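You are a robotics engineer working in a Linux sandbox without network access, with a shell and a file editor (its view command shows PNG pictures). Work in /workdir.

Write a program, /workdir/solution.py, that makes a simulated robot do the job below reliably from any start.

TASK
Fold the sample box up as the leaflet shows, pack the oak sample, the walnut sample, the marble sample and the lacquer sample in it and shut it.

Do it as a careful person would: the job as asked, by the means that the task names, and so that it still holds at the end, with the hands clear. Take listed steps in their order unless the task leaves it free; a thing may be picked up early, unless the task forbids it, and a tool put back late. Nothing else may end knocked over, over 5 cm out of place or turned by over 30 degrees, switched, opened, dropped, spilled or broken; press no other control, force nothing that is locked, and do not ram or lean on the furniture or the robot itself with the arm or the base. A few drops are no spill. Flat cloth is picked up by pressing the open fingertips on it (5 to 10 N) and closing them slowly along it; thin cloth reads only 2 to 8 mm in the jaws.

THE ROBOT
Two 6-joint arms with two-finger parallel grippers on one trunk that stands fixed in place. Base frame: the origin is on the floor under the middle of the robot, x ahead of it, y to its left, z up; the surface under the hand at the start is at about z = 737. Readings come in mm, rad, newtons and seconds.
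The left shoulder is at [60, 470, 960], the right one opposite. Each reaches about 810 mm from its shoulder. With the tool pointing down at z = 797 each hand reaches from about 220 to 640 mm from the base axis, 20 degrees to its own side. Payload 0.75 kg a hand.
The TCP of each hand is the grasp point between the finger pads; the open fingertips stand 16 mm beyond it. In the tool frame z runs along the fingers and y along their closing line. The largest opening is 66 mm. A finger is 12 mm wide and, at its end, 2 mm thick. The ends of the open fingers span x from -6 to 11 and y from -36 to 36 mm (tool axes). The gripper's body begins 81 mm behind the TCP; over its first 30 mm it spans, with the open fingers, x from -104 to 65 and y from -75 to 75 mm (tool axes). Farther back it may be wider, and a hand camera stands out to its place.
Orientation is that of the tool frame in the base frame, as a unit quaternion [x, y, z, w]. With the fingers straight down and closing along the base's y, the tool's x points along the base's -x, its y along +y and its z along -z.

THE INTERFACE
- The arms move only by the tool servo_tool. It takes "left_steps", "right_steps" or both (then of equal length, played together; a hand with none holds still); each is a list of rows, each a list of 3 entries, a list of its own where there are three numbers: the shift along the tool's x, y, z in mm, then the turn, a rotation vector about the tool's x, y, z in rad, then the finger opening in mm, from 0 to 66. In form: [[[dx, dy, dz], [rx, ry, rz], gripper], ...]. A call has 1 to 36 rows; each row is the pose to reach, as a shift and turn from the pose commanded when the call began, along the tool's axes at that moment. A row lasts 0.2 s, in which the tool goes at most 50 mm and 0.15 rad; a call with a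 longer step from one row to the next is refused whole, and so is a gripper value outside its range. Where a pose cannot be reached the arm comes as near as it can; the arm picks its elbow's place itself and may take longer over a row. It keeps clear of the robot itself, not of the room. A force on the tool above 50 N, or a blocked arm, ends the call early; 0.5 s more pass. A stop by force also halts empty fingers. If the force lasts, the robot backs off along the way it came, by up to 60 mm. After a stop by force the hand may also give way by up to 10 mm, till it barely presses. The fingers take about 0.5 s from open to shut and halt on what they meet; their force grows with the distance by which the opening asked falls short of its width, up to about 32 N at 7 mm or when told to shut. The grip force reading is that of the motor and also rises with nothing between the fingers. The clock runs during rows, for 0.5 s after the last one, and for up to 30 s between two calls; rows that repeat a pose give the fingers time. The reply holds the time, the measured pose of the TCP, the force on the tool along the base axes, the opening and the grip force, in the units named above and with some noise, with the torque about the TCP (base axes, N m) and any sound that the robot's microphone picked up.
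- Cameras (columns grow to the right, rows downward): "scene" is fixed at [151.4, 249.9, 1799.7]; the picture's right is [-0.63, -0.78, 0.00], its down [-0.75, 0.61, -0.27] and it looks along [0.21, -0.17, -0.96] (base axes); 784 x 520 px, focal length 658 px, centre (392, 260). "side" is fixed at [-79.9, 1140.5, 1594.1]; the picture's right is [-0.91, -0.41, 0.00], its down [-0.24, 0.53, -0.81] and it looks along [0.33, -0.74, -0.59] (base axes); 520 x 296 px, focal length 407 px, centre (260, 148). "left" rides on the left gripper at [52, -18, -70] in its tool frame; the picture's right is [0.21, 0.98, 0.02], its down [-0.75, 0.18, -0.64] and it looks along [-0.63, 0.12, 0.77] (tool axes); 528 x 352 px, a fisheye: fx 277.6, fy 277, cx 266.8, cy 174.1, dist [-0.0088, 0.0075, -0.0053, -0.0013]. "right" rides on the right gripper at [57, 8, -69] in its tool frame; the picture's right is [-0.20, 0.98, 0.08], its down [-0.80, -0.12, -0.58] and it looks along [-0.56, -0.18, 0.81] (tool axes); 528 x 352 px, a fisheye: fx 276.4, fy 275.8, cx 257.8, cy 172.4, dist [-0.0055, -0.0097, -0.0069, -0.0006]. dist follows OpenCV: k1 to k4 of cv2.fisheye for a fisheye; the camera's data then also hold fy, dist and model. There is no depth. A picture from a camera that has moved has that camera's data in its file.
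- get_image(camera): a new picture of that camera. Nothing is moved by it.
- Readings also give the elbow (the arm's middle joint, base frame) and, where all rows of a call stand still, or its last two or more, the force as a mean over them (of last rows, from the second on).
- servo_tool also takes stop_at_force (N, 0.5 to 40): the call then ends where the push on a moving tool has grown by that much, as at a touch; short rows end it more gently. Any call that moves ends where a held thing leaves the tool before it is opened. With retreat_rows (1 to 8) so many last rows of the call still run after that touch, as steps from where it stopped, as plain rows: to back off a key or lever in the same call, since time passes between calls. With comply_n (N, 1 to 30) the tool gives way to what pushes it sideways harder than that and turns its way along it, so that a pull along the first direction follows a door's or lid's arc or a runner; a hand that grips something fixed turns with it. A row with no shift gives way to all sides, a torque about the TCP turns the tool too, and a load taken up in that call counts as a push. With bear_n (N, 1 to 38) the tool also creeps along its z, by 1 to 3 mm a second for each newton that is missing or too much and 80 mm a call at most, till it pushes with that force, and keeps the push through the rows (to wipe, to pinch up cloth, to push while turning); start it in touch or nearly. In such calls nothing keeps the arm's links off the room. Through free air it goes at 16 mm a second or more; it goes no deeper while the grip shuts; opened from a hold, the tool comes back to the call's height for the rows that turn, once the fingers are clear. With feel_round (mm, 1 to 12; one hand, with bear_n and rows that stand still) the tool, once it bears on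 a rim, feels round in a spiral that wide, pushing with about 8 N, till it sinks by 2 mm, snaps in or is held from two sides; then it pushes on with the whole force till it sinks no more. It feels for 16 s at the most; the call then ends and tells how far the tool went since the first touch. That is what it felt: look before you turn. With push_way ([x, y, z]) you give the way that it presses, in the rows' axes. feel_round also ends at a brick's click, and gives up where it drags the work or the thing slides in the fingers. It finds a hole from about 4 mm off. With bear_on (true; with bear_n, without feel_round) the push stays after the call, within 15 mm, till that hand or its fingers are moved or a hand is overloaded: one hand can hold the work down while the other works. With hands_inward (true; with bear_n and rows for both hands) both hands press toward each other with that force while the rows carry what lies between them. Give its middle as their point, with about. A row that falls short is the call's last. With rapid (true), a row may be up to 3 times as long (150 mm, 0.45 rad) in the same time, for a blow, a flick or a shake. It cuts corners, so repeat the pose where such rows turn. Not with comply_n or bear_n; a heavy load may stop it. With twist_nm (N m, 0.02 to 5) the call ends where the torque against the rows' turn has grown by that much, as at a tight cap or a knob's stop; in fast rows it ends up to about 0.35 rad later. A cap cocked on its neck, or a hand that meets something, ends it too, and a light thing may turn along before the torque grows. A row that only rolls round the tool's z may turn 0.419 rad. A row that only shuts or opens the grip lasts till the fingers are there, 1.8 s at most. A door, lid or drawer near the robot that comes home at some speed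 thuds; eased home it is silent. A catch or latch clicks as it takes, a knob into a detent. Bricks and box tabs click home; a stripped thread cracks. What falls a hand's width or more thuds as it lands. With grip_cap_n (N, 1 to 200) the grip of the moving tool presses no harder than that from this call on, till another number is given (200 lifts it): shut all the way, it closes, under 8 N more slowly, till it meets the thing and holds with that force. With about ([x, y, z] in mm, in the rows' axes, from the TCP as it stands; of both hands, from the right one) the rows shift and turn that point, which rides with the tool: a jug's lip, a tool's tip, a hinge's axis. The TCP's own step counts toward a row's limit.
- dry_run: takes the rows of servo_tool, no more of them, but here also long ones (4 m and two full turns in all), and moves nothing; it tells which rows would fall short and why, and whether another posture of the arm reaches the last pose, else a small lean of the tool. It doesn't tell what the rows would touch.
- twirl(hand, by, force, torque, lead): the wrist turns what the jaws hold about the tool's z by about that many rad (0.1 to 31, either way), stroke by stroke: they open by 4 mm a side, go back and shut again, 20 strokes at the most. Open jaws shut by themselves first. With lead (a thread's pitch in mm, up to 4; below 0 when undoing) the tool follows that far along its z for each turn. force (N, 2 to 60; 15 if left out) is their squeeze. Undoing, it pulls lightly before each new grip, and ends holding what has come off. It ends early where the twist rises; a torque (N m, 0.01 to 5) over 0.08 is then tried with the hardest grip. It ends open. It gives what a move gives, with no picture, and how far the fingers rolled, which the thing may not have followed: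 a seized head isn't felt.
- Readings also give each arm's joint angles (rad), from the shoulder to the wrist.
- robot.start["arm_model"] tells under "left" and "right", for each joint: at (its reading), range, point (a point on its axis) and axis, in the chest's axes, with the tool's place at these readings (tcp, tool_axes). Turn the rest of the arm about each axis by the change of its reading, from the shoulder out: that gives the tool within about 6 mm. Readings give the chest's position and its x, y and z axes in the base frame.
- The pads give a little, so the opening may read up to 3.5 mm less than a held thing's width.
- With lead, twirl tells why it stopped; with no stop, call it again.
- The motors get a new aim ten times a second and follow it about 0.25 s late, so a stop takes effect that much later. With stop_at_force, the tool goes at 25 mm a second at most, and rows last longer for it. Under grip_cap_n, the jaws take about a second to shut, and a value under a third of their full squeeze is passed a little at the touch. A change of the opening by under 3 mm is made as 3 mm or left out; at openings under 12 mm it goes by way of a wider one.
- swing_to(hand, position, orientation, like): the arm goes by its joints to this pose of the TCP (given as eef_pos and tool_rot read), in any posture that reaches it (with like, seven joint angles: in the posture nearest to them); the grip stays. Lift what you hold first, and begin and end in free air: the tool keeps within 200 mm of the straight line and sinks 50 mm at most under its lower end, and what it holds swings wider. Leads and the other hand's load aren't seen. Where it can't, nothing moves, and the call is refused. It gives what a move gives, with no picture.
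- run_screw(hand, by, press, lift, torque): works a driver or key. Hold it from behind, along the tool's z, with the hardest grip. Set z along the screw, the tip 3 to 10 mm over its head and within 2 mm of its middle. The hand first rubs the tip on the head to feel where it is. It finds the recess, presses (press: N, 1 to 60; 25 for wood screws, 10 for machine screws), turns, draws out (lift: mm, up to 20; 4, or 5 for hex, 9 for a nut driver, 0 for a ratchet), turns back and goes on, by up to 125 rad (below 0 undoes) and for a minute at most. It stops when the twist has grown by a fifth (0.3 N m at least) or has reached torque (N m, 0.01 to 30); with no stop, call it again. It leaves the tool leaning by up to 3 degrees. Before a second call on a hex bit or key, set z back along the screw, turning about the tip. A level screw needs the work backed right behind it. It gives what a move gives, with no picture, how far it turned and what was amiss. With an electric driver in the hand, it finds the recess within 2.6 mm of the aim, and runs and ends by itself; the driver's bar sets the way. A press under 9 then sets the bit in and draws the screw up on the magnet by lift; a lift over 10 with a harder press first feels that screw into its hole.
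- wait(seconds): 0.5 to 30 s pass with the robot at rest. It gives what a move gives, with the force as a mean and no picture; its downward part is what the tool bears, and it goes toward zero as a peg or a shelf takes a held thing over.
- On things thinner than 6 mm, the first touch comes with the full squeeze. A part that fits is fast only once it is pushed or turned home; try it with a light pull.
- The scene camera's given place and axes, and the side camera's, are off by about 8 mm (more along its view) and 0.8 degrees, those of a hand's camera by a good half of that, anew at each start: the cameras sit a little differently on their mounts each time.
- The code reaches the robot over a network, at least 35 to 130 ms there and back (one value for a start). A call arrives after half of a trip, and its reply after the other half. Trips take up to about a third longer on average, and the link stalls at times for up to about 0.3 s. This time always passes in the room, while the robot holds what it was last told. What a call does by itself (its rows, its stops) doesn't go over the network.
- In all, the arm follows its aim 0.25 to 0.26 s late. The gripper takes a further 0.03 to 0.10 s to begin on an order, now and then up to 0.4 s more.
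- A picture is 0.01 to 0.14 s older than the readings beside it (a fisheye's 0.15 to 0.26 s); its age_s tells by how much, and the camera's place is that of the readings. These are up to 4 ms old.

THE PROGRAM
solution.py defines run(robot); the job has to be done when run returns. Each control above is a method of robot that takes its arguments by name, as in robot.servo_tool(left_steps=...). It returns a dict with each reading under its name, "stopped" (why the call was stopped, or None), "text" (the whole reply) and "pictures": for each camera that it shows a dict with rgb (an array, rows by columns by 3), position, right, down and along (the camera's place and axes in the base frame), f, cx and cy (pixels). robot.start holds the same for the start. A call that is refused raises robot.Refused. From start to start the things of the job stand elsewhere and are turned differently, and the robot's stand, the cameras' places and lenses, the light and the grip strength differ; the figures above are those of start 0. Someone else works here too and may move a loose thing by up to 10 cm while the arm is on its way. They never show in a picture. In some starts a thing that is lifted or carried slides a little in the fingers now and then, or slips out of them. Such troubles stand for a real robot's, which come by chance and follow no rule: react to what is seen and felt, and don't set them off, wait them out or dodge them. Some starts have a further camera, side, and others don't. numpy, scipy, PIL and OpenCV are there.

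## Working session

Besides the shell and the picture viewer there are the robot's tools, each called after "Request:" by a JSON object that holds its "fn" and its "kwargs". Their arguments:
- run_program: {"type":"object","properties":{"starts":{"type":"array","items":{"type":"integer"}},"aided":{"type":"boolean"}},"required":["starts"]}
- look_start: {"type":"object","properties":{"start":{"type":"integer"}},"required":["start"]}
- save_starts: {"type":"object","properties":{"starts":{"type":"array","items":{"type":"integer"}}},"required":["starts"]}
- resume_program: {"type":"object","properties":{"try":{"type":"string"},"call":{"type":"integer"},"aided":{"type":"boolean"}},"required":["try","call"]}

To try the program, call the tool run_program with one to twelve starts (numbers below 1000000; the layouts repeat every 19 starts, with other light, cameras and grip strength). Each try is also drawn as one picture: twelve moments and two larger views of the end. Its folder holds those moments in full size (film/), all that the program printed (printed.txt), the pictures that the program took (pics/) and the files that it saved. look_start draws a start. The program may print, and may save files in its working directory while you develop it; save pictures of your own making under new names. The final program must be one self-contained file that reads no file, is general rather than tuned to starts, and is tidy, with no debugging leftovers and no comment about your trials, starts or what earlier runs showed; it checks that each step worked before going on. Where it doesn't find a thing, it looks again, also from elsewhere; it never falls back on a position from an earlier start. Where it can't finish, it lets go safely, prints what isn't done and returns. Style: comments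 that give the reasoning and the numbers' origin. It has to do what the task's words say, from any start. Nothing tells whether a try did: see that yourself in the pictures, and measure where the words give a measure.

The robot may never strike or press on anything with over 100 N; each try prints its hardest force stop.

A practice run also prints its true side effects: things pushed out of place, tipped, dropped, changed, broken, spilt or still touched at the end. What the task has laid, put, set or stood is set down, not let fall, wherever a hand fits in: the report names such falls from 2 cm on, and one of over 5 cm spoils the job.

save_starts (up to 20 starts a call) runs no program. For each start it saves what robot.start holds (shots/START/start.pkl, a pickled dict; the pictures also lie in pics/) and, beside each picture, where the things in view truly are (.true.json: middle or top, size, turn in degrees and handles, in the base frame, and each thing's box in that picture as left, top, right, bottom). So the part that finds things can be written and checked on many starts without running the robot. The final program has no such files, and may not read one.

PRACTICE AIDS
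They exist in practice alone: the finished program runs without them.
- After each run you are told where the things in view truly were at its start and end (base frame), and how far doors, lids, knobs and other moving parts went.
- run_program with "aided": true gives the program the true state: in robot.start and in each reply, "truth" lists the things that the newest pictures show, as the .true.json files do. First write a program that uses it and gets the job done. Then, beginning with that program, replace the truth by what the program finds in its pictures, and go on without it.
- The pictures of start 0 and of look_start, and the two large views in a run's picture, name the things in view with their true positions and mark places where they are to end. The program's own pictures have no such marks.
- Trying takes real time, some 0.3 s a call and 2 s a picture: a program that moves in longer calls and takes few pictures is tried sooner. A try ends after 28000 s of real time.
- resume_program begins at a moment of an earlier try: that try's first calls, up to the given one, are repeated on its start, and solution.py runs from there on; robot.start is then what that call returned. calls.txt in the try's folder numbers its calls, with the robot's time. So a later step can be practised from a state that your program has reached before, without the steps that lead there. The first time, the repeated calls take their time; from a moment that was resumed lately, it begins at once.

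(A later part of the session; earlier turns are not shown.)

View /workdir/tmp/s.png

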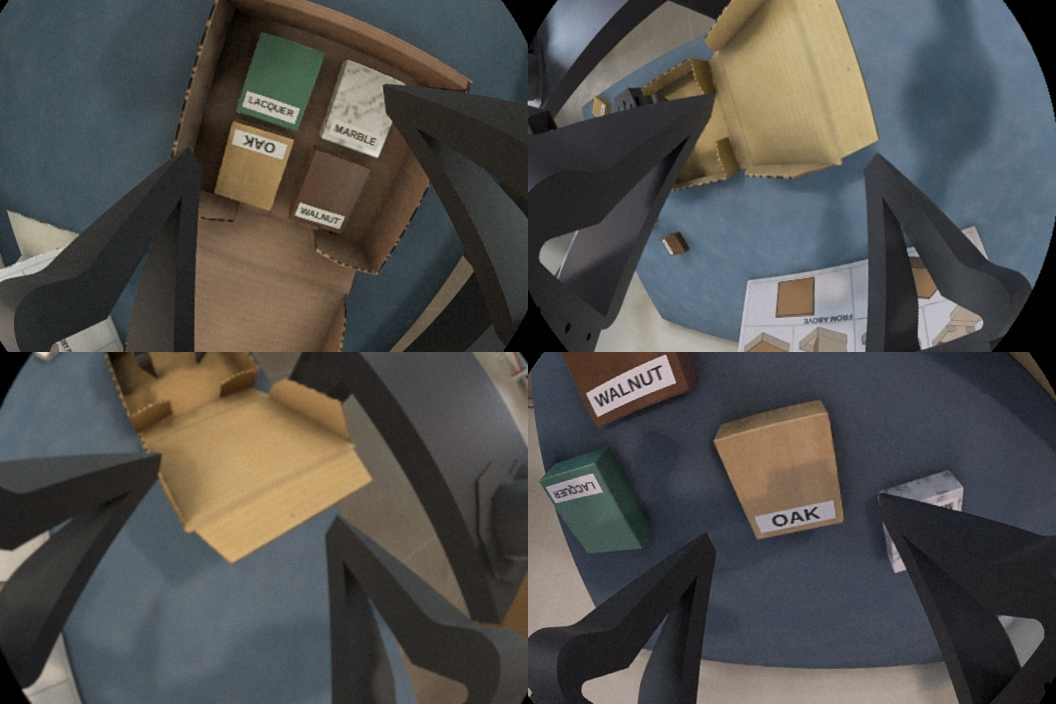

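Request:
{"fn": "run_program", "kwargs": {"starts": [6021,6022,6023,6024,6025,6028,6032,6033,6035,6036]}}

```text
start 6021: the program ran to its end; ended at 1764 s after 756 calls; force stops 0; side effects: none; picture: runs/163_start6021/film.png
truly, at the start (base frame, mm): sample box middle [377.0, 114.0, 732.0], turned 15.0 degrees; oak sample middle [571.0, -119.0, 740.0], turned 102.0 degrees; sample box inside top [377.0, 116.0, 734.0], turned 15.0 degrees; walnut sample middle [369.0, -152.0, 740.0], turned 68.0 degrees; marble sample middle [468.0, -107.0, 740.0], turned -100.0 degrees; lacquer sample middle [302.0, -263.0, 740.0], turned -154.0 degrees; sample box left side middle [266.0, 84.0, 732.0], turned to 0.0 degrees (shut 90.0, open 0.0); sample box back wall middle [349.0, 221.0, 732.0], turned to -0.0 degrees (shut 90.0, open 0.0); sample box left back ear middle [237.0, 191.0, 732.0], turned to 0.0 degrees (shut 90.0, open 0.0); sample box front wall middle [406.0, 7.0, 732.0], turned to -0.0 degrees (shut 90.0, open 0.0); sample box left front ear middle [295.0, -24.0, 732.0], turned to -0.0 degrees (shut 90.0, open 0.0); sample box wall top middle [413.0, -19.0, 732.0], turned to -0.0 degrees (shut 90.0, open 0.0); sample box right side middle [489.0, 144.0, 732.0], turned to 0.0 degrees (shut 90.0, open 0.0); sample box inner wall middle [420.0, -45.0, 732.0], turned to 0.0 degrees (shut 90.0, open 0.0); sample box right back ear middle [460.0, 251.0, 732.0], turned to 0.0 degrees (shut 90.0, open 0.0); sample box right front ear middle [518.0, 36.0, 732.0], turned to -0.0 degrees (shut 90.0, open 0.0)
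truly, at the end (base frame, mm): sample box middle [406.0, -19.0, 732.0], turned 0.0 degrees; oak sample middle [442.0, 25.0, 743.0], turned -179.0 degrees; sample box inside top [406.0, -17.0, 734.0], turned 0.0 degrees; walnut sample middle [374.0, 21.0, 743.0], turned 179.0 degrees; marble sample middle [441.0, -49.0, 743.0], turned 0.0 degrees; lacquer sample middle [374.0, -51.0, 743.0], turned -178.0 degrees; sample box left front ear middle [344.0, -103.0, 757.0], turned to 89.6 degrees (shut 90.0, open 0.0); sample box wall top middle [407.0, -102.0, 780.0], turned to 88.1 degrees (shut 90.0, open 0.0); sample box front wall middle [407.0, -106.0, 756.0], turned to 89.4 degrees (shut 90.0, open 0.0); sample box inner wall middle [407.0, -99.0, 757.0], turned to 91.1 degrees (shut 90.0, open 0.0); sample box lid flap middle [407.0, -94.0, 761.0], turned to 86.9 degrees (shut 90.0, open 0.0); sample box left back ear middle [341.0, 64.0, 756.0], turned to 89.4 degrees (shut 90.0, open 0.0); sample box right front ear middle [469.0, -102.0, 757.0], turned to 89.6 degrees (shut 90.0, open 0.0); sample box back wall middle [406.0, 69.0, 756.0], turned to 87.4 degrees (shut 90.0, open 0.0); sample box left side middle [315.0, -19.0, 756.0], turned to 89.6 degrees (shut 90.0, open 0.0); sample box left lid wing middle [320.0, -15.0, 762.0], turned to 92.5 degrees (shut 90.0, open 0.0)
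truly, parts that move: sample box left side turns from 90 (shut) to 0 (open) degrees: 0 at the start, 0 to 134.8 on the way, 89.6 at the end; sample box back wall turns from 90 (shut) to 0 (open) degrees: -0 at the start, -2.4 to 90.6 on the way, 87.4 at the end; sample box left back ear turns from 90 (shut) to 0 (open) degrees: 0 at the start, -1.1 to 152.7 on the way, 89.4 at the end; sample box front wall turns from 90 (shut) to 0 (open) degrees: -0 at the start, -0.1 to 90.6 on the way, 89.4 at the end; sample box left front ear turns from 90 (shut) to 0 (open) degrees: -0 at the start, -1.3 to 145 on the way, 89.6 at the end; sample box wall top turns from 90 (shut) to 0 (open) degrees: -0 at the start, -0.1 to 94 on the way, 88.1 at the end; sample box right side turns from 90 (shut) to 0 (open) degrees: 0 at the start, 0 to 134.8 on the way, 89.6 at the end; sample box inner wall turns from 90 (shut) to 0 (open) degrees: 0 at the start, -0.3 to 122.8 on the way, 91.1 at the end

start 6022: the program ran to its end; ended at 1809 s after 771 calls; force stops 0; side effects: none; picture: runs/163_start6022/film.png
truly, at the start (base frame, mm): sample box middle [333.0, 52.0, 734.0], turned -7.0 degrees; oak sample middle [384.0, -182.0, 743.0], turned -89.0 degrees; sample box inside top [333.0, 54.0, 736.0], turned -7.0 degrees; walnut sample middle [506.0, -234.0, 743.0], turned 175.0 degrees; marble sample middle [266.0, -312.0, 743.0], turned -133.0 degrees; lacquer sample middle [491.0, -394.0, 743.0], turned -43.0 degrees; sample box front wall middle [320.0, -58.0, 734.0], turned to -0.0 degrees (shut 90.0, open 0.0); sample box wall top middle [317.0, -85.0, 734.0], turned to -0.0 degrees (shut 90.0, open 0.0); sample box right side middle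 [448.0, 39.0, 734.0], turned to 0.0 degrees (shut 90.0, open 0.0); sample box right front ear middle [435.0, -73.0, 734.0], turned to -0.0 degrees (shut 90.0, open 0.0); sample box inner wall middle [314.0, -112.0, 734.0], turned to 0.0 degrees (shut 90.0, open 0.0); sample box left side middle [218.0, 66.0, 734.0], turned to 0.0 degrees (shut 90.0, open 0.0); sample box left front ear middle [205.0, -46.0, 734.0], turned to -0.0 degrees (shut 90.0, open 0.0); sample box back wall middle [346.0, 162.0, 734.0], turned to -0.0 degrees (shut 90.0, open 0.0); sample box right back ear middle [461.0, 148.0, 734.0], turned to 0.0 degrees (shut 90.0, open 0.0); sample box left back ear middle [231.0, 175.0, 734.0], turned to 0.0 degrees (shut 90.0, open 0.0)
truly, at the end (base frame, mm): sample box middle [404.0, -45.0, 734.0], turned 0.0 degrees; oak sample middle [438.0, -6.0, 746.0], turned 0.0 degrees; sample box inside top [404.0, -43.0, 736.0], turned 0.0 degrees; walnut sample middle [371.0, -7.0, 746.0], turned -180.0 degrees; marble sample middle [437.0, -77.0, 746.0], turned -180.0 degrees; lacquer sample middle [367.0, -79.0, 746.0], turned 1.0 degrees; sample box left front ear middle [342.0, -129.0, 759.0], turned to 89.6 degrees (shut 90.0, open 0.0); sample box wall top middle [404.0, -128.0, 783.0], turned to 88.5 degrees (shut 90.0, open 0.0); sample box front wall middle [404.0, -132.0, 759.0], turned to 89.4 degrees (shut 90.0, open 0.0); sample box inner wall middle [404.0, -124.0, 759.0], turned to 90.7 degrees (shut 90.0, open 0.0); sample box lid flap middle [404.0, -120.0, 763.0], turned to 86.9 degrees (shut 90.0, open 0.0); sample box right front ear middle [467.0, -128.0, 759.0], turned to 89.6 degrees (shut 90.0, open 0.0); sample box left side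 middle [312.0, -46.0, 759.0], turned to 89.7 degrees (shut 90.0, open 0.0); sample box left lid wing middle [317.0, -41.0, 764.0], turned to 92.4 degrees (shut 90.0, open 0.0); sample box left back ear middle [338.0, 38.0, 759.0], turned to 89.4 degrees (shut 90.0, open 0.0); sample box lid middle [404.0, -38.0, 782.0], turned to 92.7 degrees (shut 90.0, open 0.0)
truly, parts that move: sample box front wall turns from 90 (shut) to 0 (open) degrees: -0 at the start, -0.1 to 90.7 on the way, 89.4 at the end; sample box wall top turns from 90 (shut) to 0 (open) degrees: -0 at the start, -0 to 94.1 on the way, 88.5 at the end; sample box right side turns from 90 (shut) to 0 (open) degrees: 0 at the start, 0 to 134.9 on the way, 89.7 at the end; sample box right front ear turns from 90 (shut) to 0 (open) degrees: -0 at the start, -1.3 to 144.6 on the way, 89.6 at the end; sample box inner wall turns from 90 (shut) to 0 (open) degrees: 0 at the start, -0.2 to 133 on the way, 90.7 at the end; sample box left side turns from 90 (shut) to 0 (open) degrees: 0 at the start, 0 to 138.2 on the way, 89.7 at the end; sample box left front ear turns from 90 (shut) to 0 (open) degrees: -0 at the start, -7.7 to 143.4 on the way, 89.6 at the end; sample box back wall turns from 90 (shut) to 0 (open) degrees: -0 at the start, -2.9 to 90.6 on the way, 87.4 at the end

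start 6023: the program ran to its end; ended at 1732 s after 723 calls; force stops 0; side effects: none; picture: runs/163_start6023/film.png
truly, at the start (base frame, mm): sample box middle [489.0, 228.0, 738.0], turned 12.0 degrees; oak sample middle [308.0, -141.0, 746.0], turned -9.0 degrees; sample box inside top [489.0, 229.0, 740.0], turned 12.0 degrees; walnut sample middle [508.0, -53.0, 746.0], turned 55.0 degrees; marble sample middle [348.0, -17.0, 746.0], turned -122.0 degrees; lacquer sample middle [447.0, -187.0, 746.0], turned -153.0 degrees; sample box left front ear middle [400.0, 93.0, 738.0], turned to -0.0 degrees (shut 90.0, open 0.0); sample box left side middle [376.0, 203.0, 738.0], turned to 0.0 degrees (shut 90.0, open 0.0); sample box inner wall middle [523.0, 66.0, 738.0], turned to 0.0 degrees (shut 90.0, open 0.0); sample box wall top middle [518.0, 93.0, 738.0], turned to -0.0 degrees (shut 90.0, open 0.0); sample box front wall middle [512.0, 119.0, 738.0], turned to -0.0 degrees (shut 90.0, open 0.0); sample box left back ear middle [353.0, 311.0, 738.0], turned to 0.0 degrees (shut 90.0, open 0.0)
truly, at the end (base frame, mm): sample box middle [389.0, -31.0, 738.0], turned -2.0 degrees; oak sample middle [425.0, 9.0, 749.0], turned -1.0 degrees; sample box inside top [389.0, -30.0, 740.0], turned -2.0 degrees; walnut sample middle [358.0, 12.0, 749.0], turned 179.0 degrees; marble sample middle [357.0, -57.0, 749.0], turned -2.0 degrees; lacquer sample middle [423.0, -63.0, 749.0], turned -1.0 degrees; sample box wall top middle [386.0, -115.0, 786.0], turned to 89.0 degrees (shut 90.0, open 0.0); sample box left front ear middle [324.0, -113.0, 763.0], turned to 89.6 degrees (shut 90.0, open 0.0); sample box front wall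 middle [386.0, -118.0, 763.0], turned to 89.4 degrees (shut 90.0, open 0.0); sample box inner wall middle [387.0, -111.0, 763.0], turned to 90.1 degrees (shut 90.0, open 0.0); sample box lid flap middle [387.0, -107.0, 765.0], turned to 86.5 degrees (shut 90.0, open 0.0); sample box right front ear middle [449.0, -117.0, 763.0], turned to 89.6 degrees (shut 90.0, open 0.0); sample box left back ear middle [327.0, 54.0, 763.0], turned to 89.4 degrees (shut 90.0, open 0.0); sample box back wall middle [392.0, 56.0, 763.0], turned to 87.4 degrees (shut 90.0, open 0.0); sample box left side middle [297.0, -28.0, 763.0], turned to 89.6 degrees (shut 90.0, open 0.0); sample box left lid wing middle [303.0, -25.0, 767.0], turned to 92.4 degrees (shut 90.0, open 0.0)
truly, parts that move: sample box left front ear turns from 90 (shut) to 0 (open) degrees: -0 at the start, -2.2 to 142.9 on the way, 89.6 at the end; sample box left side turns from 90 (shut) to 0 (open) degrees: 0 at the start, 0 to 135.5 on the way, 89.6 at the end; sample box inner wall turns from 90 (shut) to 0 (open) degrees: 0 at the start, -0.4 to 125.2 on the way, 90.1 at the end; sample box wall top turns from 90 (shut) to 0 (open) degrees: -0 at the start, -0 to 93.9 on the way, 89 at the end; sample box front wall turns from 90 (shut) to 0 (open) degrees: -0 at the start, -0.1 to 90.6 on the way, 89.4 at the end; sample box left back ear turns from 90 (shut) to 0 (open) degrees: 0 at the start, -2.2 to 156.3 on the way, 89.4 at the end; sample box left lid wing turns from 90 (shut) to 0 (open) degrees: 0 at the start, 0 to 157 on the way, 92.4 at the end; sample box lid turns from 90 (shut) to 0 (open) degrees: 0 at the start, -1.9 to 93.1 on the way, 93.1 at the end

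start 6024: the program ran to its end; ended at 1765 s after 739 calls; force stops 0; side effects: none; picture: runs/163_start6024/film.png
truly, at the start (base frame, mm): sample box middle [373.0, 128.0, 738.0], turned -12.0 degrees; oak sample middle [449.0, -283.0, 745.0], turned 145.0 degrees; sample box inside top [373.0, 130.0, 740.0], turned -12.0 degrees; walnut sample middle [561.0, -149.0, 745.0], turned -105.0 degrees; marble sample middle [254.0, -151.0, 745.0], turned -112.0 degrees; lacquer sample middle [224.0, -258.0, 745.0], turned 69.0 degrees; sample box front wall middle [350.0, 20.0, 738.0], turned to -0.0 degrees (shut 90.0, open 0.0); sample box wall top middle [345.0, -7.0, 738.0], turned to -0.0 degrees (shut 90.0, open 0.0); sample box left side middle [260.0, 152.0, 738.0], turned to 0.0 degrees (shut 90.0, open 0.0); sample box inner wall middle [339.0, -33.0, 738.0], turned to 0.0 degrees (shut 90.0, open 0.0); sample box left front ear middle [237.0, 42.0, 738.0], turned to -0.0 degrees (shut 90.0, open 0.0); sample box right side middle [486.0, 105.0, 738.0], turned to 0.0 degrees (shut 90.0, open 0.0); sample box right front ear middle [463.0, -5.0, 738.0], turned to -0.0 degrees (shut 90.0, open 0.0); sample box back wall middle [395.0, 237.0, 738.0], turned to -0.0 degrees (shut 90.0, open 0.0); sample box left back ear middle [282.0, 260.0, 738.0], turned to 0.0 degrees (shut 90.0, open 0.0); sample box right back ear middle [508.0, 213.0, 738.0], turned to 0.0 degrees (shut 90.0, open 0.0)
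truly, at the end (base frame, mm): sample box middle [398.0, -29.0, 738.0], turned 0.0 degrees; oak sample middle [432.0, 11.0, 748.0], turned -179.0 degrees; sample box inside top [398.0, -27.0, 740.0], turned 0.0 degrees; walnut sample middle [367.0, 13.0, 748.0], turned 1.0 degrees; marble sample middle [367.0, -58.0, 748.0], turned 1.0 degrees; lacquer sample middle [433.0, -63.0, 748.0], turned 0.0 degrees; sample box wall top middle [398.0, -112.0, 786.0], turned to 91.2 degrees (shut 90.0, open 0.0); sample box left front ear middle [335.0, -112.0, 762.0], turned to 89.6 degrees (shut 90.0, open 0.0); sample box front wall middle [398.0, -116.0, 762.0], turned to 89.4 degrees (shut 90.0, open 0.0); sample box inner wall middle [398.0, -109.0, 762.0], turned to 88.0 degrees (shut 90.0, open 0.0); sample box lid flap middle [398.0, -104.0, 766.0], turned to 86.9 degrees (shut 90.0, open 0.0); sample box right front ear middle [460.0, -112.0, 762.0], turned to 89.6 degrees (shut 90.0, open 0.0); sample box left back ear middle [333.0, 55.0, 762.0], turned to 89.4 degrees (shut 90.0, open 0.0); sample box back wall middle [398.0, 59.0, 762.0], turned to 87.4 degrees (shut 90.0, open 0.0); sample box left side middle [306.0, -29.0, 762.0], turned to 89.6 degrees (shut 90.0, open 0.0); sample box left lid wing middle [312.0, -25.0, 767.0], turned to 93.1 degrees (shut 90.0, open 0.0)
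truly, parts that move: sample box front wall turns from 90 (shut) to 0 (open) degrees: -0 at the start, -0.1 to 93.7 on the way, 89.4 at the end; sample box wall top turns from 90 (shut) to 0 (open) degrees: -0 at the start, -0.1 to 93.9 on the way, 91.2 at the end; sample box left side turns from 90 (shut) to 0 (open) degrees: 0 at the start, 0 to 136.7 on the way, 89.6 at the end; sample box inner wall turns from 90 (shut) to 0 (open) degrees: 0 at the start, -0.3 to 108.2 on the way, 88 at the end; sample box left front ear turns from 90 (shut) to 0 (open) degrees: -0 at the start, -4.6 to 144.5 on the way, 89.6 at the end; sample box right side turns from 90 (shut) to 0 (open) degrees: 0 at the start, 0 to 134.4 on the way, 89.6 at the end; sample box right front ear turns from 90 (shut) to 0 (open) degrees: -0 at the start, -1.4 to 146.9 on the way, 89.6 at the end; sample box back wall turns from 90 (shut) to 0 (open) degrees: -0 at the start, -0 to 90.6 on the way, 87.4 at the end

start 6025: the program ran to its end; ended at 1787 s after 770 calls; force stops 0; side effects: none; picture: runs/163_start6025/film.png
truly, at the start (base frame, mm): sample box middle [481.0, 190.0, 733.0], turned 13.0 degrees; oak sample middle [457.0, -168.0, 740.0], turned -19.0 degrees; sample box inside top [480.0, 191.0, 734.0], turned 13.0 degrees; walnut sample middle [305.0, -159.0, 740.0], turned 94.0 degrees; marble sample middle [531.0, -239.0, 740.0], turned -91.0 degrees; lacquer sample middle [364.0, -62.0, 740.0], turned -152.0 degrees; sample box left side middle [368.0, 164.0, 733.0], turned to 0.0 degrees (shut 90.0, open 0.0); sample box left front ear middle [392.0, 55.0, 733.0], turned to -0.0 degrees (shut 90.0, open 0.0); sample box front wall middle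 [505.0, 81.0, 733.0], turned to -0.0 degrees (shut 90.0, open 0.0); sample box wall top middle [511.0, 55.0, 733.0], turned to -0.0 degrees (shut 90.0, open 0.0); sample box left back ear middle [344.0, 272.0, 733.0], turned to 0.0 degrees (shut 90.0, open 0.0); sample box inner wall middle [517.0, 29.0, 733.0], turned to 0.0 degrees (shut 90.0, open 0.0); sample box back wall middle [457.0, 298.0, 733.0], turned to -0.0 degrees (shut 90.0, open 0.0); sample box right side middle [594.0, 215.0, 733.0], turned to 0.0 degrees (shut 90.0, open 0.0); sample box right front ear middle [618.0, 105.0, 733.0], turned to -0.0 degrees (shut 90.0, open 0.0); sample box right back ear middle [569.0, 322.0, 733.0], turned to 0.0 degrees (shut 90.0, open 0.0)
truly, at the end (base frame, mm): sample box middle [405.0, -26.0, 733.0], turned -2.0 degrees; oak sample middle [441.0, 12.0, 743.0], turned -2.0 degrees; sample box inside top [405.0, -24.0, 734.0], turned -2.0 degrees; walnut sample middle [375.0, 17.0, 743.0], turned 179.0 degrees; marble sample middle [371.0, -57.0, 743.0], turned -1.0 degrees; lacquer sample middle [438.0, -60.0, 743.0], turned -2.0 degrees; sample box wall top middle [402.0, -109.0, 781.0], turned to 88.5 degrees (shut 90.0, open 0.0); sample box left front ear middle [339.0, -107.0, 757.0], turned to 89.6 degrees (shut 90.0, open 0.0); sample box front wall middle [402.0, -112.0, 757.0], turned to 89.4 degrees (shut 90.0, open 0.0); sample box inner wall middle [402.0, -105.0, 758.0], turned to 90.6 degrees (shut 90.0, open 0.0); sample box lid flap middle [402.0, -101.0, 761.0], turned to 86.9 degrees (shut 90.0, open 0.0); sample box right front ear middle [464.0, -111.0, 757.0], turned to 89.6 degrees (shut 90.0, open 0.0); sample box left back ear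 middle [343.0, 60.0, 757.0], turned to 89.4 degrees (shut 90.0, open 0.0); sample box back wall middle [408.0, 62.0, 757.0], turned to 87.4 degrees (shut 90.0, open 0.0); sample box left side middle [313.0, -22.0, 757.0], turned to 89.6 degrees (shut 90.0, open 0.0); sample box left lid wing middle [319.0, -18.0, 762.0], turned to 92.3 degrees (shut 90.0, open 0.0)
truly, parts that move: sample box left side turns from 90 (shut) to 0 (open) degrees: 0 at the start, 0 to 135.4 on the way, 89.6 at the end; sample box left front ear turns from 90 (shut) to 0 (open) degrees: -0 at the start, -2.2 to 145.2 on the way, 89.6 at the end; sample box front wall turns from 90 (shut) to 0 (open) degrees: -0 at the start, -0.1 to 90.6 on the way, 89.4 at the end; sample box wall top turns from 90 (shut) to 0 (open) degrees: -0 at the start, -0 to 94 on the way, 88.5 at the end; sample box left back ear turns from 90 (shut) to 0 (open) degrees: 0 at the start, -2.1 to 156.6 on the way, 89.4 at the end; sample box inner wall turns from 90 (shut) to 0 (open) degrees: 0 at the start, -0.4 to 126.5 on the way, 90.6 at the end; sample box back wall turns from 90 (shut) to 0 (open) degrees: -0 at the start, -1.9 to 90.6 on the way, 87.4 at the end; sample box right side turns from 90 (shut) to 0 (open) degrees: 0 at the start, 0 to 133.8 on the way, 89.6 at the end

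start 6028: the program ran to its end; ended at 853 s after 414 calls; force stops 0; side effects: none; picture: runs/163_start6028/film.png
truly, at the start (base frame, mm): sample box middle [304.0, 249.0, 746.0], turned 48.0 degrees; oak sample middle [579.0, 3.0, 753.0], turned 156.0 degrees; sample box inside top [303.0, 250.0, 748.0], turned 48.0 degrees; walnut sample middle [547.0, -100.0, 753.0], turned -81.0 degrees; marble sample middle [604.0, 117.0, 753.0], turned -145.0 degrees; lacquer sample middle [442.0, -24.0, 753.0], turned 88.0 degrees; sample box right side middle [381.0, 336.0, 746.0], turned to 0.0 degrees (shut 90.0, open 0.0); sample box right front ear middle [465.0, 261.0, 746.0], turned to -0.0 degrees (shut 90.0, open 0.0); leaflet middle [492.0, 554.0, 877.0], turned -49.0 degrees; sample box right back ear middle [298.0, 409.0, 746.0], turned to 0.0 degrees (shut 90.0, open 0.0); sample box front wall middle [387.0, 176.0, 746.0], turned to -0.0 degrees (shut 90.0, open 0.0); sample box wall top middle [407.0, 157.0, 746.0], turned to -0.0 degrees (shut 90.0, open 0.0); sample box back wall middle [221.0, 323.0, 746.0], turned to -0.0 degrees (shut 90.0, open 0.0); sample box inner wall middle [427.0, 140.0, 746.0], turned to 0.0 degrees (shut 90.0, open 0.0); sample box left front ear middle [311.0, 88.0, 746.0], turned to -0.0 degrees (shut 90.0, open 0.0); sample box left side middle [227.0, 163.0, 746.0], turned to 0.0 degrees (shut 90.0, open 0.0)
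truly, at the end (base frame, mm): sample box middle [430.0, 88.0, 746.0], turned 43.0 degrees; oak sample middle [609.0, -53.0, 753.0], turned 127.0 degrees; sample box inside top [429.0, 90.0, 748.0], turned 43.0 degrees; walnut sample middle [561.0, -232.0, 753.0], turned -65.0 degrees; marble sample middle [602.0, 180.0, 753.0], turned -118.0 degrees; lacquer sample middle [610.0, -153.0, 753.0], turned 120.0 degrees; sample box right lid wing middle [357.0, 320.0, 746.0], turned to 0.0 degrees (shut 90.0, open 0.0); sample box lid flap middle [213.0, 319.0, 746.0], turned to 0.0 degrees (shut 90.0, open 0.0); sample box lid middle [282.0, 246.0, 746.0], turned to 0.0 degrees (shut 90.0, open 0.0); leaflet middle [492.0, 554.0, 877.0], turned -49.0 degrees; sample box right back ear middle [439.0, 248.0, 746.0], turned to 0.0 degrees (shut 90.0, open 0.0); sample box back wall middle [354.0, 169.0, 746.0], turned to -0.0 degrees (shut 90.0, open 0.0); sample box left lid wing middle [203.0, 176.0, 746.0], turned to 0.0 degrees (shut 90.0, open 0.0); sample box left back ear middle [271.0, 89.0, 746.0], turned to 0.0 degrees (shut 90.0, open 0.0); sample box right side middle [515.0, 168.0, 746.0], turned to 0.0 degrees (shut 90.0, open 0.0); sample box left front ear middle [423.0, -73.0, 746.0], turned to 0.0 degrees (shut 90.0, open 0.0)
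truly, parts that move: sample box right side turns from 90 (shut) to 0 (open) degrees: 0 at the start, 0 to 0 on the way, 0 at the end; sample box right front ear turns from 90 (shut) to 0 (open) degrees: -0 at the start, -0 to -0 on the way, 0 at the end; sample box right back ear turns from 90 (shut) to 0 (open) degrees: 0 at the start, -0.1 to 0 on the way, 0 at the end; sample box front wall turns from 90 (shut) to 0 (open) degrees: -0 at the start, -0 to -0 on the way, 0 at the end; sample box wall top turns from 90 (shut) to 0 (open) degrees: -0 at the start, -0.1 to -0 on the way, -0 at the end; sample box back wall turns from 90 (shut) to 0 (open) degrees: -0 at the start, -0 to -0 on the way, -0 at the end; sample box inner wall turns from 90 (shut) to 0 (open) degrees: 0 at the start, 0 to 0.1 on the way, 0 at the end; sample box left front ear turns from 90 (shut) to 0 (open) degrees: -0 at the start, -0 to -0 on the way, 0 at the end
Could not calibrate the hands: the blank does not get to its place.
Not done: calibrate the hands; fold the left side; fold the right side; fold the right back ear; fold the left back ear; calibrate the hands again; fold the right front ear; fold the left front ear; fold and lock the front wall; raise the back wall; fold the right wing; fold the left wing; fold the flap; pack the oak sample; pack the walnut sample; pack the marble sample; pack the lacquer sample; shut the box

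start 6032: the program ran to its end; ended at 1777 s after 741 calls; force stops 0; side effects: none; picture: runs/163_start6032/film.png
truly, at the start (base frame, mm): sample box middle [412.0, 219.0, 739.0], turned -13.0 degrees; oak sample middle [319.0, -197.0, 746.0], turned 74.0 degrees; sample box inside top [413.0, 221.0, 741.0], turned -13.0 degrees; walnut sample middle [614.0, -166.0, 746.0], turned 9.0 degrees; marble sample middle [310.0, -34.0, 746.0], turned -129.0 degrees; lacquer sample middle [447.0, -78.0, 746.0], turned -33.0 degrees; sample box inner wall middle [375.0, 58.0, 739.0], turned to 0.0 degrees (shut 90.0, open 0.0); sample box wall top middle [381.0, 84.0, 739.0], turned to -0.0 degrees (shut 90.0, open 0.0); sample box left front ear middle [274.0, 136.0, 739.0], turned to -0.0 degrees (shut 90.0, open 0.0); sample box front wall middle [387.0, 111.0, 739.0], turned to -0.0 degrees (shut 90.0, open 0.0); sample box left side middle [300.0, 245.0, 739.0], turned to 0.0 degrees (shut 90.0, open 0.0); sample box right front ear middle [499.0, 83.0, 739.0], turned to -0.0 degrees (shut 90.0, open 0.0); sample box left back ear middle [325.0, 353.0, 739.0], turned to 0.0 degrees (shut 90.0, open 0.0); sample box back wall middle [438.0, 327.0, 739.0], turned to -0.0 degrees (shut 90.0, open 0.0); sample box right side middle [525.0, 193.0, 739.0], turned to 0.0 degrees (shut 90.0, open 0.0); sample box right back ear middle [550.0, 300.0, 739.0], turned to 0.0 degrees (shut 90.0, open 0.0)
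truly, at the end (base frame, mm): sample box middle [393.0, -29.0, 739.0], turned 1.0 degrees; oak sample middle [423.0, 16.0, 749.0], turned 2.0 degrees; sample box inside top [393.0, -27.0, 741.0], turned 1.0 degrees; walnut sample middle [360.0, 6.0, 749.0], turned 2.0 degrees; marble sample middle [430.0, -57.0, 749.0], turned 2.0 degrees; lacquer sample middle [364.0, -62.0, 749.0], turned 0.0 degrees; sample box left front ear middle [333.0, -113.0, 763.0], turned to 89.6 degrees (shut 90.0, open 0.0); sample box wall top middle [395.0, -112.0, 787.0], turned to 90.6 degrees (shut 90.0, open 0.0); sample box front wall middle [396.0, -115.0, 763.0], turned to 89.4 degrees (shut 90.0, open 0.0); sample box inner wall middle [395.0, -108.0, 763.0], turned to 88.6 degrees (shut 90.0, open 0.0); sample box lid flap middle [395.0, -104.0, 767.0], turned to 86.9 degrees (shut 90.0, open 0.0); sample box right front ear middle [458.0, -110.0, 763.0], turned to 89.6 degrees (shut 90.0, open 0.0); sample box left back ear middle [327.0, 53.0, 763.0], turned to 89.4 degrees (shut 90.0, open 0.0); sample box back wall middle [391.0, 59.0, 763.0], turned to 87.4 degrees (shut 90.0, open 0.0); sample box left side middle [302.0, -31.0, 763.0], turned to 89.3 degrees (shut 90.0, open 0.0); sample box left lid wing middle [307.0, -27.0, 768.0], turned to 92.3 degrees (shut 90.0, open 0.0)
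truly, parts that move: sample box inner wall turns from 90 (shut) to 0 (open) degrees: 0 at the start, -0.2 to 115.9 on the way, 88.6 at the end; sample box wall top turns from 90 (shut) to 0 (open) degrees: -0 at the start, -0.1 to 94 on the way, 90.6 at the end; sample box left front ear turns from 90 (shut) to 0 (open) degrees: -0 at the start, -1.1 to 143.1 on the way, 89.6 at the end; sample box front wall turns from 90 (shut) to 0 (open) degrees: -0 at the start, -0.1 to 92 on the way, 89.4 at the end; sample box left side turns from 90 (shut) to 0 (open) degrees: 0 at the start, 0 to 134.8 on the way, 89.3 at the end; sample box right front ear turns from 90 (shut) to 0 (open) degrees: -0 at the start, -0.3 to 147.2 on the way, 89.6 at the end; sample box left back ear turns from 90 (shut) to 0 (open) degrees: 0 at the start, -1.1 to 152.5 on the way, 89.4 at the end; sample box back wall turns from 90 (shut) to 0 (open) degrees: -0 at the start, -1.8 to 90.6 on the way, 87.4 at the end

start 6033: the program ran to its end; ended at 2113 s after 921 calls; force stops 1, the hardest at 57 N; side effects: none; picture: runs/163_start6033/film.png
truly, at the start (base frame, mm): sample box middle [321.0, 123.0, 738.0], turned 24.0 degrees; oak sample middle [631.0, -154.0, 745.0], turned 67.0 degrees; sample box inside top [321.0, 124.0, 740.0], turned 24.0 degrees; walnut sample middle [515.0, 144.0, 745.0], turned -55.0 degrees; marble sample middle [453.0, -104.0, 745.0], turned -92.0 degrees; lacquer sample middle [536.0, -8.0, 745.0], turned 119.0 degrees; sample box inner wall middle [389.0, -28.0, 738.0], turned to 0.0 degrees (shut 90.0, open 0.0); sample box left front ear middle [262.0, -27.0, 738.0], turned to -0.0 degrees (shut 90.0, open 0.0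); sample box wall top middle [378.0, -3.0, 738.0], turned to -0.0 degrees (shut 90.0, open 0.0); sample box front wall middle [367.0, 22.0, 738.0], turned to -0.0 degrees (shut 90.0, open 0.0); sample box right back ear middle [381.0, 271.0, 738.0], turned to 0.0 degrees (shut 90.0, open 0.0); sample box right side middle [427.0, 170.0, 738.0], turned to 0.0 degrees (shut 90.0, open 0.0); sample box back wall middle [276.0, 224.0, 738.0], turned to -0.0 degrees (shut 90.0, open 0.0); sample box right lid wing middle [327.0, 366.0, 738.0], turned to 0.0 degrees (shut 90.0, open 0.0); sample box right front ear middle [473.0, 68.0, 738.0], turned to -0.0 degrees (shut 90.0, open 0.0); sample box lid middle [232.0, 320.0, 738.0], turned to 0.0 degrees (shut 90.0, open 0.0)
truly, at the end (base frame, mm): sample box middle [390.0, -44.0, 738.0], turned 1.0 degrees; oak sample middle [425.0, 3.0, 748.0], turned -180.0 degrees; sample box inside top [390.0, -42.0, 740.0], turned 1.0 degrees; walnut sample middle [359.0, -1.0, 748.0], turned 1.0 degrees; marble sample middle [424.0, -66.0, 748.0], turned 2.0 degrees; lacquer sample middle [359.0, -70.0, 748.0], turned -178.0 degrees; leaflet middle [585.0, 408.0, 869.0], turned -50.0 degrees; sample box wall top middle [392.0, -127.0, 786.0], turned to 89.7 degrees (shut 90.0, open 0.0); sample box left front ear middle [330.0, -129.0, 762.0], turned to 89.6 degrees (shut 90.0, open 0.0); sample box front wall middle [392.0, -131.0, 762.0], turned to 89.4 degrees (shut 90.0, open 0.0); sample box inner wall middle [392.0, -124.0, 763.0], turned to 89.4 degrees (shut 90.0, open 0.0); sample box lid flap middle [392.0, -119.0, 766.0], turned to 86.9 degrees (shut 90.0, open 0.0); sample box right front ear middle [454.0, -126.0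, 762.0], turned to 89.6 degrees (shut 90.0, open 0.0); sample box left side middle [298.0, -46.0, 762.0], turned to 89.6 degrees (shut 90.0, open 0.0); sample box left lid wing middle [304.0, -42.0, 767.0], turned to 92.8 degrees (shut 90.0, open 0.0); sample box left back ear middle [323.0, 38.0, 762.0], turned to 89.4 degrees (shut 90.0, open 0.0)
truly, parts that move: sample box inner wall turns from 90 (shut) to 0 (open) degrees: 0 at the start, -0.3 to 121 on the way, 89.4 at the end; sample box left front ear turns from 90 (shut) to 0 (open) degrees: -0 at the start, -2.3 to 143.3 on the way, 89.6 at the end; sample box wall top turns from 90 (shut) to 0 (open) degrees: -0 at the start, -0.1 to 94.1 on the way, 89.7 at the end; sample box front wall turns from 90 (shut) to 0 (open) degrees: -0 at the start, -0.2 to 90.6 on the way, 89.4 at the end; sample box right back ear turns from 90 (shut) to 0 (open) degrees: 0 at the start, 0 to 158.9 on the way, 89.4 at the end; sample box right side turns from 90 (shut) to 0 (open) degrees: 0 at the start, 0 to 131.5 on the way, 89.6 at the end; sample box back wall turns from 90 (shut) to 0 (open) degrees: -0 at the start, -0.6 to 90.6 on the way, 87.4 at the end; sample box right lid wing turns from 90 (shut) to 0 (open) degrees: 0 at the start, -0.3 to 154.3 on the way, 91.7 at the end

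start 6035: the program ran to its end; ended at 3539 s after 1690 calls; force stops 0; side effects: none; picture: runs/163_start6035/film.png
truly, at the start (base frame, mm): sample box middle [275.0, 244.0, 739.0], turned 43.0 degrees; oak sample middle [517.0, 18.0, 746.0], turned -51.0 degrees; sample box inside top [274.0, 245.0, 740.0], turned 43.0 degrees; walnut sample middle [426.0, 23.0, 746.0], turned -90.0 degrees; marble sample middle [566.0, 128.0, 746.0], turned -27.0 degrees; lacquer sample middle [546.0, 226.0, 746.0], turned -101.0 degrees; leaflet middle [486.0, 574.0, 870.0], turned -42.0 degrees; sample box left front ear middle [268.0, 82.0, 739.0], turned to -0.0 degrees (shut 90.0, open 0.0); sample box right side middle [360.0, 323.0, 739.0], turned to 0.0 degrees (shut 90.0, open 0.0); sample box inner wall middle [388.0, 123.0, 739.0], turned to 0.0 degrees (shut 90.0, open 0.0); sample box right front ear middle [437.0, 241.0, 739.0], turned to -0.0 degrees (shut 90.0, open 0.0); sample box wall top middle [370.0, 143.0, 739.0], turned to -0.0 degrees (shut 90.0, open 0.0); sample box right back ear middle [284.0, 403.0, 739.0], turned to 0.0 degrees (shut 90.0, open 0.0); sample box front wall middle [351.0, 163.0, 739.0], turned to -0.0 degrees (shut 90.0, open 0.0); sample box left side middle [191.0, 164.0, 739.0], turned to 0.0 degrees (shut 90.0, open 0.0); sample box back wall middle [200.0, 324.0, 739.0], turned to -0.0 degrees (shut 90.0, open 0.0)
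truly, at the end (base frame, mm): sample box middle [429.0, 13.0, 739.0], turned 15.0 degrees; oak sample middle [451.0, 71.0, 749.0], turned 16.0 degrees; sample box inside top [428.0, 15.0, 740.0], turned 15.0 degrees; walnut sample middle [386.0, 55.0, 749.0], turned 14.0 degrees; marble sample middle [404.0, -14.0, 749.0], turned 13.0 degrees; lacquer sample middle [472.0, -4.0, 749.0], turned -165.0 degrees; leaflet middle [486.0, 574.0, 870.0], turned -42.0 degrees; sample box left front ear middle [389.0, -83.0, 763.0], turned to 89.6 degrees (shut 90.0, open 0.0); sample box back wall middle [406.0, 98.0, 763.0], turned to 87.4 degrees (shut 90.0, open 0.0); sample box right back ear middle [470.0, 110.0, 763.0], turned to 89.4 degrees (shut 90.0, open 0.0); sample box wall top middle [450.0, -68.0, 787.0], turned to 85.3 degrees (shut 90.0, open 0.0); sample box front wall middle [450.0, -71.0, 763.0], turned to 89.4 degrees (shut 90.0, open 0.0); sample box inner wall middle [449.0, -64.0, 764.0], turned to 93.8 degrees (shut 90.0, open 0.0); sample box lid flap middle [447.0, -60.0, 767.0], turned to 87.0 degrees (shut 90.0, open 0.0); sample box left side middle [340.0, -10.0, 763.0], turned to 89.2 degrees (shut 90.0, open 0.0); sample box left lid wing middle [344.0, -5.0, 768.0], turned to 91.0 degrees (shut 90.0, open 0.0)
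truly, parts that move: sample box left front ear turns from 90 (shut) to 0 (open) degrees: -0 at the start, -0.4 to 145.1 on the way, 89.6 at the end; sample box right side turns from 90 (shut) to 0 (open) degrees: 0 at the start, 0 to 135.1 on the way, 89.6 at the end; sample box inner wall turns from 90 (shut) to 0 (open) degrees: 0 at the start, -0.4 to 152.1 on the way, 93.8 at the end; sample box right front ear turns from 90 (shut) to 0 (open) degrees: -0 at the start, -1.5 to 155 on the way, 89.6 at the end; sample box wall top turns from 90 (shut) to 0 (open) degrees: -0 at the start, -0 to 93.9 on the way, 85.3 at the end; sample box right back ear turns from 90 (shut) to 0 (open) degrees: 0 at the start, -1.5 to 157.8 on the way, 89.4 at the end; sample box front wall turns from 90 (shut) to 0 (open) degrees: -0 at the start, -2.1 to 90.6 on the way, 89.4 at the end; sample box left side turns from 90 (shut) to 0 (open) degrees: 0 at the start, 0 to 134.3 on the way, 89.2 at the end

start 6036: the program ran to its end; ended at 1918 s after 831 calls; force stops 0; side effects: none; picture: runs/163_start6036/film.png
truly, at the start (base frame, mm): sample box middle [481.0, 33.0, 735.0], turned 7.0 degrees; oak sample middle [460.0, -227.0, 742.0], turned -83.0 degrees; sample box inside top [480.0, 34.0, 736.0], turned 7.0 degrees; walnut sample middle [374.0, -199.0, 742.0], turned 96.0 degrees; marble sample middle [605.0, -162.0, 742.0], turned -25.0 degrees; lacquer sample middle [304.0, -123.0, 742.0], turned -31.0 degrees; sample box inner wall middle [500.0, -131.0, 735.0], turned to -0.0 degrees (shut 90.0, open 0.0); sample box left front ear middle [379.0, -93.0, 735.0], turned to -0.0 degrees (shut 90.0, open 0.0); sample box wall top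 middle [497.0, -105.0, 735.0], turned to -0.0 degrees (shut 90.0, open 0.0); sample box front wall middle [494.0, -77.0, 735.0], turned to -0.0 degrees (shut 90.0, open 0.0); sample box left back ear middle [353.0, 128.0, 735.0], turned to 0.0 degrees (shut 90.0, open 0.0); sample box left side middle [366.0, 19.0, 735.0], turned to 0.0 degrees (shut 90.0, open 0.0); sample box right front ear middle [609.0, -65.0, 735.0], turned to 0.0 degrees (shut 90.0, open 0.0); sample box left lid wing middle [350.0, 238.0, 735.0], turned to 0.0 degrees (shut 90.0, open 0.0); sample box back wall middle [467.0, 143.0, 735.0], turned to 0.0 degrees (shut 90.0, open 0.0); sample box lid middle [455.0, 247.0, 735.0], turned to 0.0 degrees (shut 90.0, open 0.0)
truly, at the end (base frame, mm): sample box middle [401.0, -29.0, 735.0], turned 0.0 degrees; oak sample middle [433.0, 11.0, 745.0], turned 0.0 degrees; sample box inside top [401.0, -27.0, 736.0], turned 0.0 degrees; walnut sample middle [369.0, 12.0, 745.0], turned -179.0 degrees; marble sample middle [433.0, -59.0, 745.0], turned 2.0 degrees; lacquer sample middle [368.0, -59.0, 745.0], turned 0.0 degrees; sample box left front ear middle [338.0, -112.0, 759.0], turned to 89.6 degrees (shut 90.0, open 0.0); sample box wall top middle [401.0, -112.0, 783.0], turned to 92.7 degrees (shut 90.0, open 0.0); sample box front wall middle [401.0, -116.0, 759.0], turned to 89.4 degrees (shut 90.0, open 0.0); sample box inner wall middle [401.0, -108.0, 759.0], turned to 86.5 degrees (shut 90.0, open 0.0); sample box lid flap middle [401.0, -104.0, 763.0], turned to 86.9 degrees (shut 90.0, open 0.0); sample box right front ear middle [463.0, -112.0, 759.0], turned to 89.6 degrees (shut 90.0, open 0.0); sample box left back ear middle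 [336.0, 55.0, 759.0], turned to 89.4 degrees (shut 90.0, open 0.0); sample box back wall middle [401.0, 59.0, 759.0], turned to 87.4 degrees (shut 90.0, open 0.0); sample box left side middle [309.0, -29.0, 759.0], turned to 89.6 degrees (shut 90.0, open 0.0); sample box left lid wing middle [315.0, -25.0, 764.0], turned to 92.3 degrees (shut 90.0, open 0.0)
truly, parts that move: sample box inner wall turns from 90 (shut) to 0 (open) degrees: -0 at the start, -0.3 to 108.7 on the way, 86.5 at the end; sample box left front ear turns from 90 (shut) to 0 (open) degrees: -0 at the start, -1.1 to 142.7 on the way, 89.6 at the end; sample box wall top turns from 90 (shut) to 0 (open) degrees: -0 at the start, -0.1 to 93.9 on the way, 92.7 at the end; sample box front wall turns from 90 (shut) to 0 (open) degrees: -0 at the start, -0.1 to 94.4 on the way, 89.4 at the end; sample box left back ear turns from 90 (shut) to 0 (open) degrees: 0 at the start, -0.1 to 153.5 on the way, 89.4 at the end; sample box left side turns from 90 (shut) to 0 (open) degrees: 0 at the start, 0 to 134.1 on the way, 89.6 at the end; sample box right front ear turns from 90 (shut) to 0 (open) degrees: 0 at the start, -0.5 to 145.2 on the way, 89.6 at the end; sample box left lid wing turns from 90 (shut) to 0 (open) degrees: 0 at the start, 0 to 155.3 on the way, 92.3 at the end
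```

```bash
cd /workdir; cmp solution.py tmp/final_g.py && echo same; cmp solution.py runs/163_start6028/solution.py && echo same_as_run; ls runs | tail -3; ls runs/163_start6028/film; cat runs/163_*/printed.txt | cut -c1-100
```

```text
same
same_as_run
163_start6033
163_start6035
163_start6036
00_0s.png
01_32s.png
02_57s.png
03_98s.png
04_139s.png
05_201s.png
06_248s.png
07_354s.png
08_495s.png
09_658s.png
10_737s.png
11_853s.png
Could not calibrate the hands: the blank does not get to its place.
Not done: calibrate the hands; fold the left side; fold the right side; fold the right back ear; fol
```

View /workdir/runs/163_start6028/film.png

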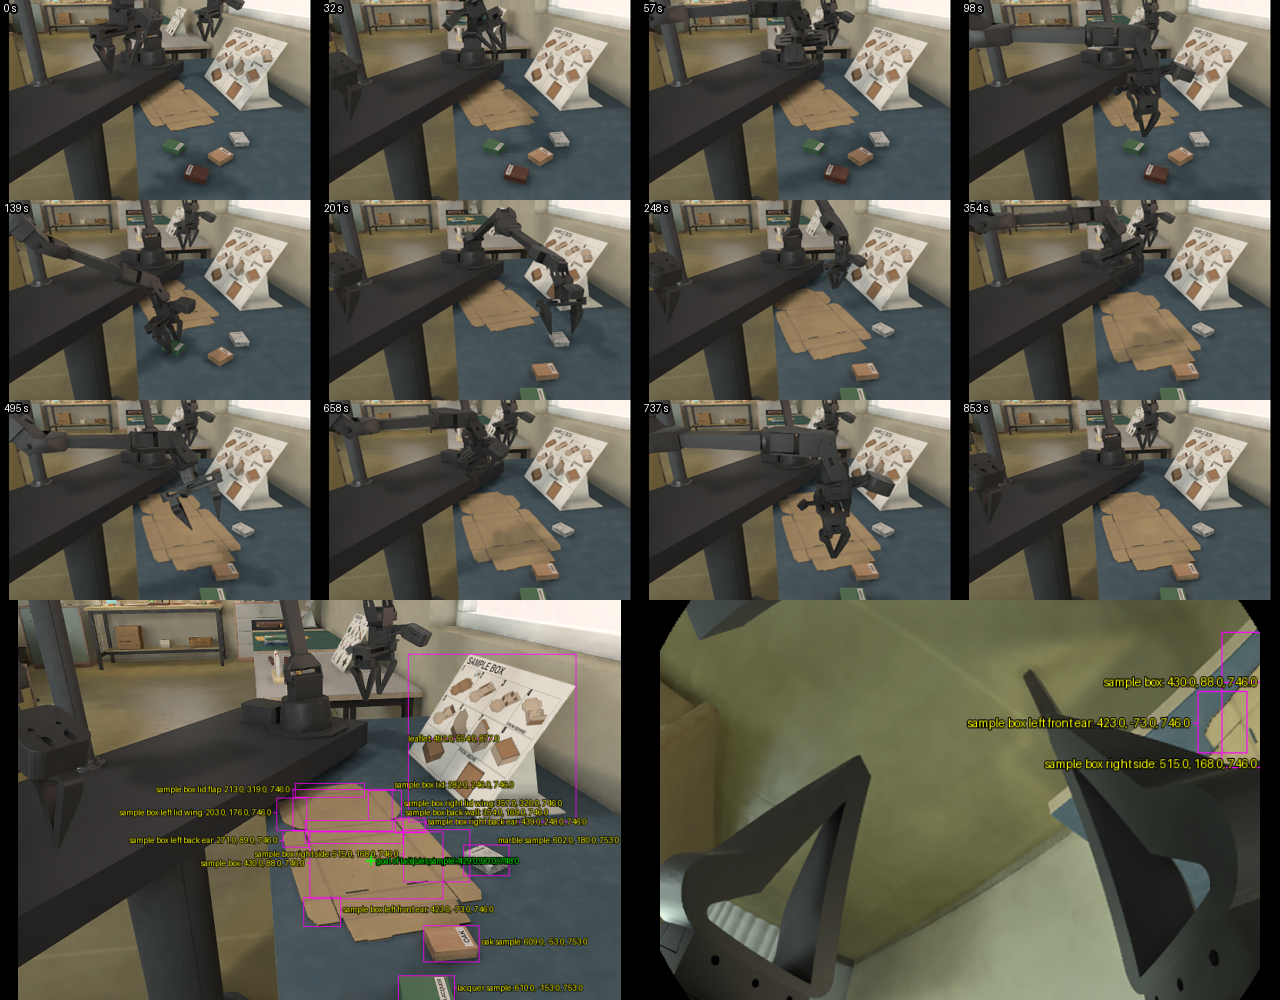

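```bash
cd /workdir && cmp solution.py tmp/final_g.py && echo identical && python3 -m py_compile solution.py && echo compiles && wc -l solution.py && grep -nE "open\(|pickle|truth|imwrite|\.save\(|np\.load|DEV" solution.py | head; ls -dt runs/* | head -12
```

```text
identical
compiles
2620 solution.py
runs/163_start6035
runs/163_start6033
runs/163_start6036
runs/163_start6022
runs/163_start6032
runs/163_start6024
runs/163_start6023
runs/163_start6025
runs/163_start6021
runs/163_start6028
runs/162_start6018
runs/162_start6010
```

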